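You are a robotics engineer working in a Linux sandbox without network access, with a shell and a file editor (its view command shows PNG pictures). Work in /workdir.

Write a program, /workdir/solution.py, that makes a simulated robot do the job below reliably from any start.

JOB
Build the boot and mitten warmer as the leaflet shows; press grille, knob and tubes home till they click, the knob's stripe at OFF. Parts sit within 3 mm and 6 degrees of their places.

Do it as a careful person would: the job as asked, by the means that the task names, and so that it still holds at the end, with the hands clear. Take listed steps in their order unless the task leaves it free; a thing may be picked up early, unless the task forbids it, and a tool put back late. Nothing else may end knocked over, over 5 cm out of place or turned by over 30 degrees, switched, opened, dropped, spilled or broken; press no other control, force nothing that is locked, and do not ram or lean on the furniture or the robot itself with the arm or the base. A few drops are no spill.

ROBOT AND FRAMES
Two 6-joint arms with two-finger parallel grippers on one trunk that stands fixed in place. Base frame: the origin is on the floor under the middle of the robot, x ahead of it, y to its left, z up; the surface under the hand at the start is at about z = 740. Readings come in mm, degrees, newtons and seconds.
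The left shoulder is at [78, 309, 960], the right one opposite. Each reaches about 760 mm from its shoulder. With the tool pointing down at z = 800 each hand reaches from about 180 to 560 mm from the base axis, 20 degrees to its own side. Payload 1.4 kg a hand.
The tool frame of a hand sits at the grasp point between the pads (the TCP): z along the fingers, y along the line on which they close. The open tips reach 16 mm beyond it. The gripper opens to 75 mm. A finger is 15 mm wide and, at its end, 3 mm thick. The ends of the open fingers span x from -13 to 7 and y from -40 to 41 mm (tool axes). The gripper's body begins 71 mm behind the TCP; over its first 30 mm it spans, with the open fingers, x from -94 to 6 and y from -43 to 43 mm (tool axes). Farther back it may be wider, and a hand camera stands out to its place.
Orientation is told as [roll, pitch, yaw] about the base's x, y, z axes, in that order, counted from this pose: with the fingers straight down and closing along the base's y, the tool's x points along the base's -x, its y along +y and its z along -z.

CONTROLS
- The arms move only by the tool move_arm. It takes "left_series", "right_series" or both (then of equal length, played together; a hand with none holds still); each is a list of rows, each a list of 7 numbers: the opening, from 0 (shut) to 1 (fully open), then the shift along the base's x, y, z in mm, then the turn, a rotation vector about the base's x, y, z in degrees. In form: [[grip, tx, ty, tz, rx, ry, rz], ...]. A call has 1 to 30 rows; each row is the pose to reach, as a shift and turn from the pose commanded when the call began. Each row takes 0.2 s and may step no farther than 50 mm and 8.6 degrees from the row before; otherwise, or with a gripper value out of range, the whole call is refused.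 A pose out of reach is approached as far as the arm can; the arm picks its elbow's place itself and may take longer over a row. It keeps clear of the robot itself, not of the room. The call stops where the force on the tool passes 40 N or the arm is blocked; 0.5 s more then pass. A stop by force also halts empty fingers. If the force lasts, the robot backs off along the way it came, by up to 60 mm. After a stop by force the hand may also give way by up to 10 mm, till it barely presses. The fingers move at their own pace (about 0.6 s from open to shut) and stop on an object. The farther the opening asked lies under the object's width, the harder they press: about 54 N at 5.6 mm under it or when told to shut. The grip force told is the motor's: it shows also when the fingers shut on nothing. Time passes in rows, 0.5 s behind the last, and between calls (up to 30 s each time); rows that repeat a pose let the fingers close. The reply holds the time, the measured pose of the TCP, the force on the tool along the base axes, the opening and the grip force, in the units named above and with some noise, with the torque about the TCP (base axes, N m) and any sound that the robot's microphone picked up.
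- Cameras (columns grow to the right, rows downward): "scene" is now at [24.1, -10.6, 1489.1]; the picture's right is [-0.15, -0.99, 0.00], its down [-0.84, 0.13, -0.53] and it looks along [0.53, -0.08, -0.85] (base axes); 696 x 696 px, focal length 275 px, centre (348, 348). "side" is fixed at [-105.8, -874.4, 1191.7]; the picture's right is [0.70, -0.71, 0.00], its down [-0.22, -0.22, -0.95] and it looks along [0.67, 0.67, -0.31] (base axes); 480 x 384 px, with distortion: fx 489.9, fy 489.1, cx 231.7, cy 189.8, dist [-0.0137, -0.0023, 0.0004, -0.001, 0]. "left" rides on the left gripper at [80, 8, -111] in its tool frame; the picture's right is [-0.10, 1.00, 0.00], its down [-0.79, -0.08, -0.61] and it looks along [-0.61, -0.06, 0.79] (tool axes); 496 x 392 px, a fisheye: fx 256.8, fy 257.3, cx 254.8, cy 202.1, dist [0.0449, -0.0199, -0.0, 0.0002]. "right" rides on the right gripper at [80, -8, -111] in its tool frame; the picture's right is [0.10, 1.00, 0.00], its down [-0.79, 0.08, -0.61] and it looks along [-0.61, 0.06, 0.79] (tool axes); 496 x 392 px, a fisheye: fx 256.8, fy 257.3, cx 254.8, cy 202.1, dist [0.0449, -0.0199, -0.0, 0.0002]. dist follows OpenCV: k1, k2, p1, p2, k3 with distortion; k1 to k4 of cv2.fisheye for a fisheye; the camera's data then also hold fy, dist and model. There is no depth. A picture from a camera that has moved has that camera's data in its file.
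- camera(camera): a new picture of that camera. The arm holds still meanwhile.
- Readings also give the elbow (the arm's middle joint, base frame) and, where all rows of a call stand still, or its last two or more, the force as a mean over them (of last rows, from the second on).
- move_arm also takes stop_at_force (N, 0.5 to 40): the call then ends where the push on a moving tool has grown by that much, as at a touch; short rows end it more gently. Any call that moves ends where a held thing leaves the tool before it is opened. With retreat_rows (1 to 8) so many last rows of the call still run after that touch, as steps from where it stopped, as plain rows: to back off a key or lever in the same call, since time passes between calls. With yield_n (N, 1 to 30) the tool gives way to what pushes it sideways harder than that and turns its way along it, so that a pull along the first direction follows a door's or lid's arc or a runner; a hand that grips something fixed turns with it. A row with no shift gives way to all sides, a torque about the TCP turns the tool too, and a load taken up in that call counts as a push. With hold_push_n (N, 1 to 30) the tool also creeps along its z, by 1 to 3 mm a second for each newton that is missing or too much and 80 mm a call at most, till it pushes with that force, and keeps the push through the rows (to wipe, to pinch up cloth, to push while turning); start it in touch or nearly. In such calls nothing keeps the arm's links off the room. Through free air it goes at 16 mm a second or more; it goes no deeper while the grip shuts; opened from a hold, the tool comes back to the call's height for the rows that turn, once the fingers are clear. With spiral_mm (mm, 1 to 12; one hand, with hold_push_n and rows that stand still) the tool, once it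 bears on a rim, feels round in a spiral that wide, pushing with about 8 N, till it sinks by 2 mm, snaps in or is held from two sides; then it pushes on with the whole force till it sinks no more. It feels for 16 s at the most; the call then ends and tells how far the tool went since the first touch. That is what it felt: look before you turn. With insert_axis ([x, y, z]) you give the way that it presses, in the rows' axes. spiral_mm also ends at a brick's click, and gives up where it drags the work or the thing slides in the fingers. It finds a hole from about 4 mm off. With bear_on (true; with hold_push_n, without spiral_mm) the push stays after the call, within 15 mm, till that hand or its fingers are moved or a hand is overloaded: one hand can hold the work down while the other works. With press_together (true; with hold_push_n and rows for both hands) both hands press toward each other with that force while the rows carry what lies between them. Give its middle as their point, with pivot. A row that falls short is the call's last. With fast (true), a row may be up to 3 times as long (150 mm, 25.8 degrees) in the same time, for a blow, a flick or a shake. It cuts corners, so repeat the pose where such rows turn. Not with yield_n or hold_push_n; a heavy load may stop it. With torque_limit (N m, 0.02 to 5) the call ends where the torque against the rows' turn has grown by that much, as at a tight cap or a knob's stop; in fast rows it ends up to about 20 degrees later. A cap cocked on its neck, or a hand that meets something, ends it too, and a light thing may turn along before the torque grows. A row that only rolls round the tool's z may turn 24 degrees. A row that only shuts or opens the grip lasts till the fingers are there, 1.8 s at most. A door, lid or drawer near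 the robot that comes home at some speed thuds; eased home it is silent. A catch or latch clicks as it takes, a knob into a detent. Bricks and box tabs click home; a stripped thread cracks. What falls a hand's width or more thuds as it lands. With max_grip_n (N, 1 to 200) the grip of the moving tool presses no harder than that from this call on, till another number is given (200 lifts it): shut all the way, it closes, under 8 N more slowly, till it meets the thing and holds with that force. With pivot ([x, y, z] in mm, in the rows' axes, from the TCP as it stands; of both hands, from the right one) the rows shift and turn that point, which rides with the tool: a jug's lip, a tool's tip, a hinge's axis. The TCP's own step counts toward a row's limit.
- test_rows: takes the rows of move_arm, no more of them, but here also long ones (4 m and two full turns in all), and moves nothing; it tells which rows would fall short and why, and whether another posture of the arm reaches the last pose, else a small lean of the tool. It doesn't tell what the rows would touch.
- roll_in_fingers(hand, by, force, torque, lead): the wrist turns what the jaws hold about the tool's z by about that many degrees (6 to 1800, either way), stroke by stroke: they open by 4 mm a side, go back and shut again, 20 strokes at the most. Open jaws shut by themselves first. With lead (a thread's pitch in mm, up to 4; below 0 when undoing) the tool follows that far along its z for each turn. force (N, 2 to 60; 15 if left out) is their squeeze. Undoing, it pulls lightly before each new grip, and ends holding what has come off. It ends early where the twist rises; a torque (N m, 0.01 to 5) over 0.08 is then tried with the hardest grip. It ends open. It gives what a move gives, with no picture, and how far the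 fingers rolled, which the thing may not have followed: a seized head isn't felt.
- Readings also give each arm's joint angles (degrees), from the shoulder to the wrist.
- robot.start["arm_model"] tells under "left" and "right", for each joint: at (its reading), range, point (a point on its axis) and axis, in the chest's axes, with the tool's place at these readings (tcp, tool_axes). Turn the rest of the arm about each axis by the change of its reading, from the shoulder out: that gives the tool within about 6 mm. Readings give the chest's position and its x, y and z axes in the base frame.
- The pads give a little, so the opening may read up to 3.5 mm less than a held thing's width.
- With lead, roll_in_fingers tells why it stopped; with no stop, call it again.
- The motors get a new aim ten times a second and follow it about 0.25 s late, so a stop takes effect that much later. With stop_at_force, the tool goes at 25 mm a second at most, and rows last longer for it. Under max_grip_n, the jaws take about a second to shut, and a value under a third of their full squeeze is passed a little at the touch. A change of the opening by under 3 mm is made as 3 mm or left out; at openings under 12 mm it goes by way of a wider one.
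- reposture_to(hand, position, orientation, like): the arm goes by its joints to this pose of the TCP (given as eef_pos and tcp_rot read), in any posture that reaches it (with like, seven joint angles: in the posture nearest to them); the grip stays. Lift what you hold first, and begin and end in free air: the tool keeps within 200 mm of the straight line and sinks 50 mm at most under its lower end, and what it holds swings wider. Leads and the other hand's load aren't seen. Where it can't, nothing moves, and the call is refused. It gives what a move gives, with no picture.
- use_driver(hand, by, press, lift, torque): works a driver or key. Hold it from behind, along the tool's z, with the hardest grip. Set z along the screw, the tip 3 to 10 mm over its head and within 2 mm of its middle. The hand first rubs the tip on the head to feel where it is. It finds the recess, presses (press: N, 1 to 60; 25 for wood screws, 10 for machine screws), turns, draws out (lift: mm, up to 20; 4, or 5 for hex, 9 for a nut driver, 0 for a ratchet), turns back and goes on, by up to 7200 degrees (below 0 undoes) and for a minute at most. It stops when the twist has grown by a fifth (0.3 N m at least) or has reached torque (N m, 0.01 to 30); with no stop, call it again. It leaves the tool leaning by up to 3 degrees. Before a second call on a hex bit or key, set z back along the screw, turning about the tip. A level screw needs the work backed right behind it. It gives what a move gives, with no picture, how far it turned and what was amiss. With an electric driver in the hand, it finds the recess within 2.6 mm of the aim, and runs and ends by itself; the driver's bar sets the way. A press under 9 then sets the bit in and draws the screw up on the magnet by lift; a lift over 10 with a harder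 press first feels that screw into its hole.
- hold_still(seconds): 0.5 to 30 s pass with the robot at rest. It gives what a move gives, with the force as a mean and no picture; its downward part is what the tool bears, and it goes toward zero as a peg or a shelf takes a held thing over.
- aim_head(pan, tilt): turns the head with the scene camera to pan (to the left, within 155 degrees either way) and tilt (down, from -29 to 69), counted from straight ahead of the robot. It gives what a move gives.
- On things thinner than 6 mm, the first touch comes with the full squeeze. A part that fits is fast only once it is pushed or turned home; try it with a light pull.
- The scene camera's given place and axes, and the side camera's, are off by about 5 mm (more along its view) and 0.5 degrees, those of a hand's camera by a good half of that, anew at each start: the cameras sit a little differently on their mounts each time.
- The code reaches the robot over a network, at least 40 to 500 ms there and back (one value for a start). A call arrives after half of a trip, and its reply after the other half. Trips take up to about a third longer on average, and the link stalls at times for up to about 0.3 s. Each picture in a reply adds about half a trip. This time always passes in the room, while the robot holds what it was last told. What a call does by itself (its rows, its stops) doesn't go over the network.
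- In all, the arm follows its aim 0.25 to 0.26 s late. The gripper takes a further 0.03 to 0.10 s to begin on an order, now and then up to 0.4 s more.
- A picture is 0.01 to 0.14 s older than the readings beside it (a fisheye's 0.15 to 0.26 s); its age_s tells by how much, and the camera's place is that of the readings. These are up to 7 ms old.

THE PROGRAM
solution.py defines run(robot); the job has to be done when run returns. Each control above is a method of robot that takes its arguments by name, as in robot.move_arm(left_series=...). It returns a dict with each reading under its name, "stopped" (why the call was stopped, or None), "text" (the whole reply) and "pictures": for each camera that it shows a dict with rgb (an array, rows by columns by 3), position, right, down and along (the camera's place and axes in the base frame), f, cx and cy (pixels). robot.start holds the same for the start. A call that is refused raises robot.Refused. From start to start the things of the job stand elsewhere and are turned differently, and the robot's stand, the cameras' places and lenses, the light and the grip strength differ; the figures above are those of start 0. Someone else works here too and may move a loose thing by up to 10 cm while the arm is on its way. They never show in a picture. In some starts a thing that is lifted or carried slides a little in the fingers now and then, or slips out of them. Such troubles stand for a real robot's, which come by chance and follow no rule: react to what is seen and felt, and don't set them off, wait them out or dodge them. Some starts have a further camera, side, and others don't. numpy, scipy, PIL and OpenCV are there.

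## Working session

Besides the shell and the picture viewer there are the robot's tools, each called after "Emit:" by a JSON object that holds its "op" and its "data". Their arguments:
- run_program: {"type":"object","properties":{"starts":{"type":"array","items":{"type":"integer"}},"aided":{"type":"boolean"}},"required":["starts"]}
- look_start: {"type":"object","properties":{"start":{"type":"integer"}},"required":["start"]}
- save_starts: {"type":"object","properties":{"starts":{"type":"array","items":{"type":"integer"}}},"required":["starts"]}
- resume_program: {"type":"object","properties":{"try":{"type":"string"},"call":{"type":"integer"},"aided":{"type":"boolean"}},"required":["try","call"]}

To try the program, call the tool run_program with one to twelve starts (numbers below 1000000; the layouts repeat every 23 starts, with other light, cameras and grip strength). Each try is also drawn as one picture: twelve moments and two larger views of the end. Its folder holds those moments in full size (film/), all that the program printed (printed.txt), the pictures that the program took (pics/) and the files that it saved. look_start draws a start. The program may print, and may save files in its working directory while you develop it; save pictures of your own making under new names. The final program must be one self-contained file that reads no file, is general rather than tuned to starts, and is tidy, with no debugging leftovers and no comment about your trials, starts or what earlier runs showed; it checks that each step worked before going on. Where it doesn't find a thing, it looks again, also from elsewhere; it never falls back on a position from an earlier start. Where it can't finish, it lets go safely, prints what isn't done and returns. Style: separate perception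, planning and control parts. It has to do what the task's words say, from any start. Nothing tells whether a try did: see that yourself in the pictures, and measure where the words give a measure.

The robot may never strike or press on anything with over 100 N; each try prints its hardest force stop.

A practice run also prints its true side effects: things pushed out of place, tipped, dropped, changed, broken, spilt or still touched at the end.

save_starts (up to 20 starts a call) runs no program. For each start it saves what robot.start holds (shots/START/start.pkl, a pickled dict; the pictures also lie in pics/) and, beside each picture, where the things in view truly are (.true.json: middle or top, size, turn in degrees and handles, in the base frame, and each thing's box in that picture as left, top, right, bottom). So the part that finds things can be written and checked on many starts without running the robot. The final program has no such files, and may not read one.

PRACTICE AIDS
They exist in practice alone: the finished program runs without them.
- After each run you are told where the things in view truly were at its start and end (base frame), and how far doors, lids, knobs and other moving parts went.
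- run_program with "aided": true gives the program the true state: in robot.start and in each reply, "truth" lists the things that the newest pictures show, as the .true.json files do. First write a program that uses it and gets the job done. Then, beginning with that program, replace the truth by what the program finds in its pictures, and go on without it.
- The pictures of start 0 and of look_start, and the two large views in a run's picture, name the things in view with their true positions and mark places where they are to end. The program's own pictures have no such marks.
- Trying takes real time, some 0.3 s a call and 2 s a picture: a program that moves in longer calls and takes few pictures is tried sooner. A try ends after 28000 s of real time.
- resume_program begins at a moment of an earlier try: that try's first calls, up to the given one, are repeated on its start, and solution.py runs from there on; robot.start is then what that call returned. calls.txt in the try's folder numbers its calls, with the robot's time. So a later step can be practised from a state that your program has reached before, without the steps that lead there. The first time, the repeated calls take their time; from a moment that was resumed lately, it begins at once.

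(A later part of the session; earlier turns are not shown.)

```bash
cd /workdir && cat src/i_job.py
```

```text
# ======================================================================================
# The job
# ======================================================================================

class Setback(Exception):
    """A step did not work, and can be tried again."""


@dataclass
class Hold:
    """A part in a hand; the grasps are the tool's pose in the part's frame."""
    arm: Arm
    part: Thing
    grasp: np.ndarray           # as last seen
    taken: np.ndarray           # as the fingers closed


def squared_up(grasp):
    """A grasp as it is once the pads have centred the part and turned it parallel to them."""
    pose = inverse(grasp)
    pose = aligned(pose, pose[:3, 2] * [1, 0, 1])
    pose[1, 3] = 0
    return inverse(pose)


def side_of(pose):
    return "left" if origin(pose)[1] > 0 else "right"


class Builder:
    PATIENCE = 20               # tries without progress after which the job is given up
    SURE_ODDS = 8.0             # log odds at which a tube's foot counts as known
    AIMS = ((0, 0), (0, 0), (4, 0), (-4, 0), (0, 3.5), (0, -3.5), (8, 0), (-8, 0))

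    def __init__(self, robot):
        self.robot = robot
        self.steps = leaflet_steps()
        self.world = World(self.steps)
        self.calibration = Calibration()
        self.arms = {side: Arm(robot, side, self.calibration) for side in MIRROR}
        self.eyes = Perception(robot, self.arms, self.world, self.calibration)
        self.grasp_planner = GraspPlanner(self.world, self.calibration)
        self.path_planner = PathPlanner(self.world, self.calibration)
        self.hold = None
        self.calibrated = set()
        self.tries = 0              # since the last progress
        self.looked_from = []       # postures from which a part could not be made out
        self.suspects = []          # parts of which one has been heard to unlatch

    # ---- getting about ----

    def travel(self, arm, goal, opening=None):
        """Takes an arm to a posture, the other one being out of the way."""
        if goal is not PARKED:
            self.park(self.arms[OTHER[arm.side]])
        load = (self.hold.part, self.hold.grasp) if self.hold and self.hold.arm is arm else None
        widest = max(opening or 0, arm.width)
        cramped = widest > arm.width + 3 and self.room_of(arm, widest) < 8
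        way = self.path_planner.route(arm.side, arm.q, goal, arm.width if cramped else widest, load)
        if way is None:
            raise Setback("no free way for the arm")
        arm.follow(*way, None if cramped else opening)
        if cramped:
            arm.set_opening(opening)

    def room_of(self, arm, opening):
        return self.path_planner.arm_gaps(arm.side, arm.q[None], opening, None)[0]

    def park(self, arm):
        if np.abs(arm.q - PARKED).max() > 5 * DEG:
            self.travel(arm, PARKED)

    def calibrate(self, arm):
        """Looks at the base from the postures in which an arm is least well known."""
        side = arm.side
        postures = self.path_planner.viewpoints(side, origin(self.world.base.pose), (250, 330), 55)

        def doubt(q):
            covariance = self.calibration.uncertainty(partial(self.calibration.tool, side, q, 0))
            return np.trace(covariance[:3, :3]) + 200 ** 2 * np.trace(covariance[3:, 3:])

        postures = list(postures[::len(postures) // 60 + 1])
        middle = np.median(postures, 0)
        postures.sort(key=lambda q: -self.path_planner.travel_of(q, middle))
        good_looks = 0
        for _ in range(min(9, len(postures))):
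            self.travel(arm, postures.pop(), FULL_OPENING)
            good_looks += self.eyes.look(side).shows_base
            if good_looks == 5:
                break
            if good_looks:
                postures.sort(key=doubt)
        if good_looks < 2:
            raise Setback("the hand's camera does not find the base")
        self.calibrated.add(side)

    def ready_arm(self, side):
        if side not in self.calibrated:
            self.calibrate(self.arms[side])
        return self.arms[side]

    # ---- finding things ----

    def survey(self, fallen=False):
        """Looks over the table with the head's camera, the arms being out of the way."""
        for arm in self.arms.values():
            self.park(arm)
        for pan in (None, 0, 30, -30):
            if pan is not None:
                self.robot.aim_head(pan=pan, tilt=55)
            view = self.eyes.look("scene")
            if view.shows_base:
                self.eyes.find_table(view)
                self.eyes.take_stock(view, fallen)
                return view
        raise Setback("the base is not to be seen")

    def locate(self, kind):
        """The loose parts of a kind; if all are lost, the hands' cameras search the table."""
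        def found():
            return [part for part in self.world.loose(kind) if part.pose is not None]

        if not found():
            view = self.survey(fallen=True)
            spots = self.world.spots(WORK_AREA, 25, 10) + (TABLE_HEIGHT + 15) * UP
            solids = self.world.solids()
            spots = spots[within_reach(spots) & (clearance(spots[:, None], 0, solids) > 5)]
            wanted = 1 + 8.0 * ~view.sees(spots, solids)
            for part in self.world.loose(kind):
                if part.last_place is not None:
                    wanted += 20 * (np.linalg.norm((spots - part.last_place)[:, :2], axis=1) < 110)
            for _ in range(12):
                if found():
                    break
                wanted *= 1 - 0.9 * self.look_among(spots, wanted)
        if not found():
            raise Setback(f"no {kind.name} is to be seen")
        return found()

    def has_dropped_into(self, seats):
        """Looks whether a part that was lost over one of some seats is in it, if only partly."""
        for part, seat in itertools.product(self.world.loose(seats[0].kind), seats):
            goal = self.world.goal(seat)
            if part.pose is None and part.last_place is not None and np.linalg.norm(
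                    (part.last_place - origin(goal))[:2]) < 30:
                arm = self.ready_arm(side_of(goal))
                view = self.look_at(arm, Thing(part.shape, goal), arm.q)
                part.rest_at(goal, seat)
                if self.eyes.measure_seated(view, part) or self.eyes.find_stuck(view, part, seat):
                    return True
                part.lose()
        return False

    def look_among(self, spots, wanted):
        """Takes stock from over the most wanted of some spots; tells which ones it has covered."""
        near = np.linalg.norm(spots[:, None] - spots, axis=-1) < 110
        k = (near @ wanted).argmax()
        arm = self.ready_arm(side_of(shift(spots[k])))
        posture = self.path_planner.viewpoint(arm.side, Thing(BOOT, shift(spots[k])), arm.q)
        if posture is None:
            return near[k]
        self.travel(arm, posture, FULL_OPENING)
        view = self.eyes.look(arm.side)
        self.eyes.take_stock(view, fallen=True)
        covered = view.sees(spots, self.world.solids())
        covered &= np.linalg.norm(spots - view.eye, axis=1) < 400
        return covered | (np.linalg.norm(spots - spots[k], axis=1) < 60)

    def look_at(self, arm, thing, near, unlike=()):
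        """A view of a thing from well above it."""
        posture = self.path_planner.viewpoint(arm.side, thing, near, unlike)
        if posture is None:
            raise Setback("no place to look from")
        self.travel(arm, posture, FULL_OPENING)
        return self.eyes.look(arm.side)

    def study(self, part, move):
        """Measures a loose part from above, with the hand that is to take it; tells which."""
        arm = self.ready_arm(move.side if move else side_of(part.pose))
        near = arm.joints_for(move.start @ move.grasp) if move else arm.q
        for _ in range(3):
            view = self.look_at(arm, part, near, self.looked_from)
            if self.eyes.study(view, part):
                if part.shape in TUBES and part.foot_odds < self.SURE_ODDS:
                    self.find_foot(arm, part, view)
                return arm.side
            if part.pose is None:
                break
            self.looked_from.append(arm.q)
        part.lose()
        raise Setback(f"the {part.shape.name} is not where it was")

    def find_foot(self, arm, tube, view):
        """Looks at a tube from close by until it is clear which end is its foot."""
        tube.weigh_ends(0.5 * foot_evidence(view, tube.shape, tube.pose))
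        postures = []
        while tube.foot_odds < self.SURE_ODDS and len(postures) < 4:
            postures.append(self.path_planner.side_view(arm.side, tube, arm.q, postures))
            if postures[-1] is None:
                return
            self.travel(arm, postures[-1], FULL_OPENING)
            view = self.eyes.look(arm.side)
            if not self.eyes.study(view, tube):
                raise Setback(f"the {tube.shape.name} is not where it was")
            tube.weigh_ends(foot_evidence(view, tube.shape, tube.pose))

    # ---- taking a part and letting it go ----

    def reach_for(self, move):
        """Brings the open fingers round a part, after a last look, and shuts them."""
        arm, part = self.arms[move.side], move.part
        part.pose = move.start
        planned = move.start @ move.grasp
        opening = self.grasp_planner.widest_opening(arm.side, part, planned, move.opening)
        self.travel(arm, arm.joints_for(risen(planned, LOOK_RISE)), opening)
        arm.hover(risen(planned, LOOK_RISE), 1)
        if not within(arm.tool(), risen(planned, LOOK_RISE), 10, 5):
            raise Setback(f"the hand does not get to the {part.shape.name}")
        measure = self.eyes.measure_seated if part.seat else self.eyes.measure
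        if measure(self.eyes.look(arm.side), part) is False:
            raise Setback(f"the {part.shape.name} is not as expected")
        tool = part.pose @ move.grasp
        if not within(planned, tool, 9, 9):
            raise Setback(f"the {part.shape.name} lies otherwise than planned")
        arm.steer([(risen(tool, 20), 0, 3), (tool, 0, 6), (tool, 0, 4)])
        for limit in (10, 7):
            miss = np.linalg.norm(difference(arm.tool() @ shift(PINCH), tool @ shift(PINCH))[:3])
            if miss > limit:
                raise Setback("something is in the fingers' way")
            if miss > 1.8:
                arm.bias = arm.bias + 0.6 * (arm.joints_for(tool) - arm.q)
                arm.steer([(tool, 0, 6)])
        self.grip(arm, part, move.sure)

    def grip(self, arm, part, sure=True):
        grasp = inverse(part.pose) @ arm.tool()
        arm.set_opening(0)
        if not -4 < arm.width - part.shape.width < (3 if sure else 35):
            part.doubt = None
            raise Setback(f"the fingers did not close on the {part.shape.name}")
        if arm.width < part.shape.width + 1:
            grasp = squared_up(grasp)
        self.hold, part.held = Hold(arm, part, grasp, grasp), True

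    def check_hold(self):
        """Notes where the held part is, or that it has slipped out."""
        hold = self.hold
        hold.part.pose = hold.arm.tool() @ inverse(hold.grasp)
        if hold.arm.width < 0.5 * hold.part.shape.width:
            self.hold = None
            hold.part.lose()
            raise Setback(f"the {hold.part.shape.name} slipped out of the fingers")

    def look_at_hold(self):
        """Measures how the part sits in the fingers; returns the view."""
        hold = self.hold
        self.check_hold()
        view = self.eyes.look(hold.arm.side)
        slid = not within(inverse(hold.taken), inverse(hold.grasp), 3, 3)
        grasp = self.eyes.measure_held(view, hold.part, hold.arm.tool(),
                                       [hold.taken] + [hold.grasp] * slid)
        hold.grasp = hold.grasp if grasp is None else grasp
        self.check_hold()
        return view

    def let_go(self, pose, seat=None):
        """Opens the fingers on a part that rests at a pose, and takes the hand up and away."""
        arm, part = self.hold.arm, self.hold.part
        clicked = part.clicked
        opening = self.grasp_planner.widest_opening(arm.side, part, arm.tool(), arm.width + 9)
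        arm.set_opening(opening)
        self.hold = None
        part.rest_at(pose, seat)
        part.clicked = clicked
        arm.rise(LOOK_RISE)

    def place_among(self, stops):
        """The best pose at one of some stops for the held part, as it now sits in the fingers."""
        hold = self.hold
        pose = self.grasp_planner.place_for(hold.arm.side, hold.part, hold.grasp, stops)
        if pose is None:
            raise Setback(f"the {hold.part.shape.name} cannot be placed as it is held")
        return pose

    def put_down(self, stops):
        """Puts the held part on the table at one of some stops."""
        hold, arm, goal = self.hold, self.hold.arm, self.place_among(stops)
        self.travel(arm, arm.joints_for(shift(0, 0, 20) @ goal @ hold.grasp))
        self.look_at_hold()
        tool = goal @ hold.grasp
        arm.hover(shift(0, 0, 10) @ tool)
        arm.steer([(tool, 0, 5), (tool, 1.5, 4)])
        arm.relax()
        self.check_hold()
        self.let_go(shift(*(origin(hold.part.pose) - origin(goal))[:2], 0) @ goal)

    def draw_nearer(self, arm, part):
        """Draws a part in from the end of the arm's reach; tells whether there was a way to."""
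        stroke = self.grasp_planner.drawing_stroke(arm.side, part)
        if stroke is None:
            return False
        believed, above = part.pose, shift(0, 0, LOOK_RISE) @ stroke[0]
        self.travel(arm, arm.joints_for(above), 0)
        arm.hover(above, 1)
        seen = self.eyes.measure(self.eyes.look(arm.side), part)
        if seen is False or not within(believed, part.pose, 12, 9):
            raise Setback(f"the {part.shape.name} is not as expected")
        start, end, arrival = shift(origin(part.pose) - origin(believed)) @ stroke
        arm.steer([(start, 0, 7), (start, 2, 4), (end, 2, 14), (end, 2, 3)])
        arm.steer([(arm.tool(), 0, 4), (shift(0, 0, LOOK_RISE) @ arm.tool(), 0, 4)], dither=0)
        part.rest_at(arrival)
        return True

    # ---- fitting a part ----

    def line_up(self, seat, goal=None):
        """Looks at the held part and a seat from just over it; goes there if no goal is set."""
        hold, arm = self.hold, self.hold.arm
        for _ in range(3):
            if goal is None:
                goal = self.place_among([Stop(self.world.goal(seat), seat)])
                insertion = Insertion(arm, hold.grasp, goal, seat)
                self.travel(arm, arm.joints_for(insertion.tool_at((0, 0), SEAT_RISE + 3)))
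                arm.hover(insertion.tool_at((0, 0), SEAT_RISE), 1)
            self.calibration.doubt_base(0.7, 0.2)
            view, carrier = self.look_at_hold(), self.world.part_in(seat.on)
            if carrier and self.eyes.measure_seated(view, carrier) is False:
                carrier.clicked = False
            self.check_latches()
            exact = self.world.goal(seat)
            goal = exact if seat.kind is KNOB else spun_like(exact, goal)
            insertion = Insertion(arm, hold.grasp, goal, seat)
            if within(arm.tool(), insertion.tool_at((0, 0), SEAT_RISE), 20, 12):
                return insertion
            goal = None
        raise Setback(f"the {seat.kind.name} cannot be lined up with its place")

    def fit(self, seat):
        """Feels the held part into a seat, presses it home if it is to click, and lets it go."""
        hold, arm, goal = self.hold, self.hold.arm, None
        for aim in self.AIMS:
            insertion = self.line_up(seat, goal)
            goal = insertion.goal
            across = insertion.at_mouth[:3, 1]
            enter = insertion.mount if seat.on else insertion.seek
            if enter(aim[0] * np.cross(across, UP) + aim[1] * across):
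                break
            insertion.withdraw()
        else:
            raise Setback(f"the {seat.kind.name} does not go in")
        self.check_hold()
        if insertion.offset()[2] < -seat.depth - insertion.tolerance:
            raise Setback(f"the {seat.kind.name} finds nothing to rest on")
        self.check_latches()
        hold.part.pose, hold.part.seat = goal, seat
        if seat.clicks:
            self.press_home(insertion)
        elif not seat.on:
            arm.relax()
        self.let_go(goal, seat)
        self.calibration.doubt_base(1, 0.3)
        self.confirm(arm, hold.part)

    def heed_sounds(self):
        """Puts each snap and pop down to the latching part nearest to the hand; tells of any."""
        sounds = [sound for arm in self.arms.values() for sound in arm.listen()]
        for sound, place in sounds:
            parts = sorted((part for part in self.world.parts if part.seat and part.seat.clicks),
                           key=lambda part: np.linalg.norm((origin(part.pose) - place)[:2]))
            self.suspects = parts[1:] if sound == "pop" else []
            if parts:
                parts[0].clicked = sound == "snap"
        return bool(sounds)

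    def check_latches(self):
        self.heed_sounds()
        for part in self.world.parts:
            if part.seat and part.seat.clicks and not part.clicked:
                raise Setback(f"the {part.shape.name} has come loose")

    def press_home(self, insertion):
        """Presses the held part until it clicks, letting it right itself between presses.

        One that stays silent may have been home already; then another is the loose one.
        """
        arm, part, silent = self.hold.arm, self.hold.part, True
        for attempt in range(3):
            if attempt:
                arm.relax()
                arm.set_opening(arm.width + 7)
                self.hold, part.held = None, False
                self.grip(arm, part)
                insertion = Insertion(arm, inverse(part.pose) @ arm.tool(), part.pose, part.seat)
            insertion.press()
            silent &= not self.heed_sounds()
            if part.clicked or silent and attempt:
                break
        if silent and insertion.resists_pull() and not self.heed_sounds():
            part.clicked = True
            if self.suspects:
                self.suspects.pop(0).clicked = False

    def set_aside(self, part):
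        """Takes a part out of its seat and puts it on the table."""
        move = self.grasp_planner.next_move([part], [])
        if move is None:
            raise Setback(f"the {part.shape.name} cannot be taken out")
        self.carry(move)

    def put_right(self, part):
        """Takes a new hold on a part that is in its seat but not home, to turn and press it.

        A tube that does not click even so may be upside down, and is taken out again.
        """
        for rider in self.world.riders(part):
            self.set_aside(rider)
        move = self.grasp_planner.righting_move(part)
        if move is None:
            raise Setback(f"the {part.shape.name} cannot be reached")
        arm = self.ready_arm(move.side)
        self.confirm(arm, part, self.look_at(arm, part, arm.joints_for(move.start @ move.grasp)))
        if self.world.is_home(part):
            return
        self.grasp_planner.failures.append(move.start @ move.grasp)
        self.reach_for(move)
        part.pose = spun_like(self.world.goal(part.seat), part.pose)
        if part.shape is KNOB:
            self.turn_to_off()
        if not part.clicked:
            insertion = Insertion(arm, self.hold.grasp, part.pose, part.seat)
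            insertion.steer((0, 0), [(insertion.offset()[2], 2, 6)])
            self.press_home(insertion)
        self.let_go(part.pose, part.seat)
        self.calibration.doubt_base(1, 0.3)
        self.confirm(arm, part)
        if part.shape in TUBES and not part.clicked:
            self.set_aside(part)
            part.weigh_ends(-part.foot_odds - 3)
        if not (part.seat and self.world.is_home(part)):
            raise Setback(f"the {part.shape.name} does not go home")

    def turn_to_off(self):
        arm, knob = self.hold.arm, self.hold.part
        goal, grasp = self.world.goal(knob.seat), inverse(knob.pose) @ arm.tool()
        count = int(abs(difference(knob.pose, goal)[5]) / (3 * DEG)) + 2
        poses = between(knob.pose, goal, np.linspace(0, 1, count))
        arm.steer([(pose @ grasp, 0, 1) for pose in poses] + [(goal @ grasp, 0, 4)])
        knob.pose = goal

    def confirm(self, arm, part, view=None):
        """Makes sure that a part is in its seat, looking from elsewhere if it seems not to be.

        The knob is also looked at anew if its stripe does not show.
        """
        postures = []
        seen = self.eyes.measure_seated(view or self.eyes.look(arm.side), part)
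        while (seen is False or not seen and part.shape is KNOB) and len(postures) < 2:
            postures.append(arm.q)
            seen = self.eyes.measure_seated(self.look_at(arm, part, arm.q, postures), part)
        if seen is False:
            for lost in self.world.riders(part) + [part]:
                lost.lose()
            raise Setback(f"the {part.shape.name} is not in its place")

    # ---- the order of things ----

    def supply(self, seats):
        """Makes one move that brings a part nearer to one of some seats."""
        if self.has_dropped_into(seats):
            return
        planner, parts = self.grasp_planner, self.locate(seats[0].kind)
        move = planner.next_move(parts, seats)
        part = move.part if move else parts[self.tries % len(parts)]
        for _ in range(2):
            side = self.study(part, move)
            move = planner.next_move([part], seats)
            awkward = move is None or move.cost > 2 * planner.HIGH_COST
            if awkward and self.draw_nearer(self.arms[side], part):
                return
            move = move or planner.clearing_move(part)
            if move is None:
                raise Setback(f"the {part.shape.name} cannot be reached")
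            if move.side == side and move.part is part:
                break
            part, seats = move.part, seats if move.part is part else []
        self.carry(move)

    def carry(self, move):
        """Takes a part, and fits it or puts it down; the planner will shun what leads nowhere."""
        arm, part, failures = self.ready_arm(move.side), move.part, self.grasp_planner.failures
        failures.append(move.start @ move.grasp)
        self.reach_for(move)
        part.seat = None
        arm.rise(LOOK_RISE + 10, UP)
        self.look_at_hold()
        failures[-1] = move.goal @ move.grasp
        if move.seat:
            self.fit(move.seat)
        else:
            self.put_down([Stop(move.goal)])
        if move.seat or self.tries < 2:
            failures.pop()

    def next_task(self):
        """The first thing that the leaflet asks and that is not done; None if there is none."""
        self.heed_sounds()
        for step in self.steps:
            for part in map(self.world.part_in, step):
                if part and not self.world.is_home(part):
                    return partial(self.put_right, part)
            seats = [seat for seat in step if not self.world.part_in(seat)]
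            if seats:
                return partial(self.supply, seats)
        return None

    def undone(self):
        seats = [(seat, self.world.part_in(seat)) for step in self.steps for seat in step]
        return [seat.kind.name for seat, part in seats if not (part and self.world.is_home(part))]

    def inspect(self):
        """Looks the finished warmer over."""
        arm = self.ready_arm(side_of(self.world.base.pose))
        view = self.look_at(arm, self.world.base, arm.q)
        for part in self.world.parts:
            self.confirm(arm, part, view)
        if self.undone():
            raise Setback("the knob is not at OFF")

    def clear_hands(self):
        """After a setback: puts down what is held, and takes the hands up from the things."""
        if self.hold:
            with suppress(Setback):
                self.check_hold()
        if self.hold and self.hold.part.seat:
            self.hold.arm.relax()
            self.let_go(self.hold.part.pose, self.hold.part.seat)
        for arm in self.arms.values():
            held = self.hold and self.hold.arm is arm
            if not held and arm.opening == 0:
                arm.set_opening(min(arm.width + 15, FULL_OPENING))
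            if held or self.room_of(arm, arm.width) < 20:
                arm.rise(LOOK_RISE)
        if self.hold:
            self.look_at_hold()
            self.put_away()

    def put_away(self):
        """Puts the held part on a free place; if need be just as it leans, so that it topples."""
        hold, planner = self.hold, self.grasp_planner
        stops = planner.relay_stops(hold.part)
        pose = planner.place_for(hold.arm.side, hold.part, hold.grasp, stops)
        if pose is not None:
            self.put_down([Stop(pose)])
        else:
            self.put_down(planner.relay_stops(hold.part, as_it_leans=True))
            hold.part.lose()

    def build(self):
        """Works through the leaflet until all is done, or until it gets no further."""
        fewest_left, troubled = len(self.undone()), False
        while self.tries < self.PATIENCE:
            try:
                if troubled:
                    self.clear_hands()
                troubled = False
                if self.world.base.pose is None:
                    self.survey()
                task = self.next_task()
                if task is None:
                    self.inspect()
                    return
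                task()
            except Exception as trouble:        # whatever it is, the step is taken anew
                print(f"Setback: {trouble}.")
                troubled = True
            self.tries += 1
            if len(self.undone()) < fewest_left:
                self.tries, fewest_left = 0, len(self.undone())
                self.grasp_planner.failures.clear()
                self.looked_from.clear()

    def finish(self):
        """Leaves the hands empty and clear of the table."""
        for action in (self.clear_hands, *(partial(self.park, arm) for arm in self.arms.values())):
            with suppress(Exception):
                action()


def run(robot):
    builder = Builder(robot)
    builder.build()
    builder.finish()
    undone = builder.undone()
    print(f"Not done: {', '.join(undone)}." if undone else "The warmer is built.")
```

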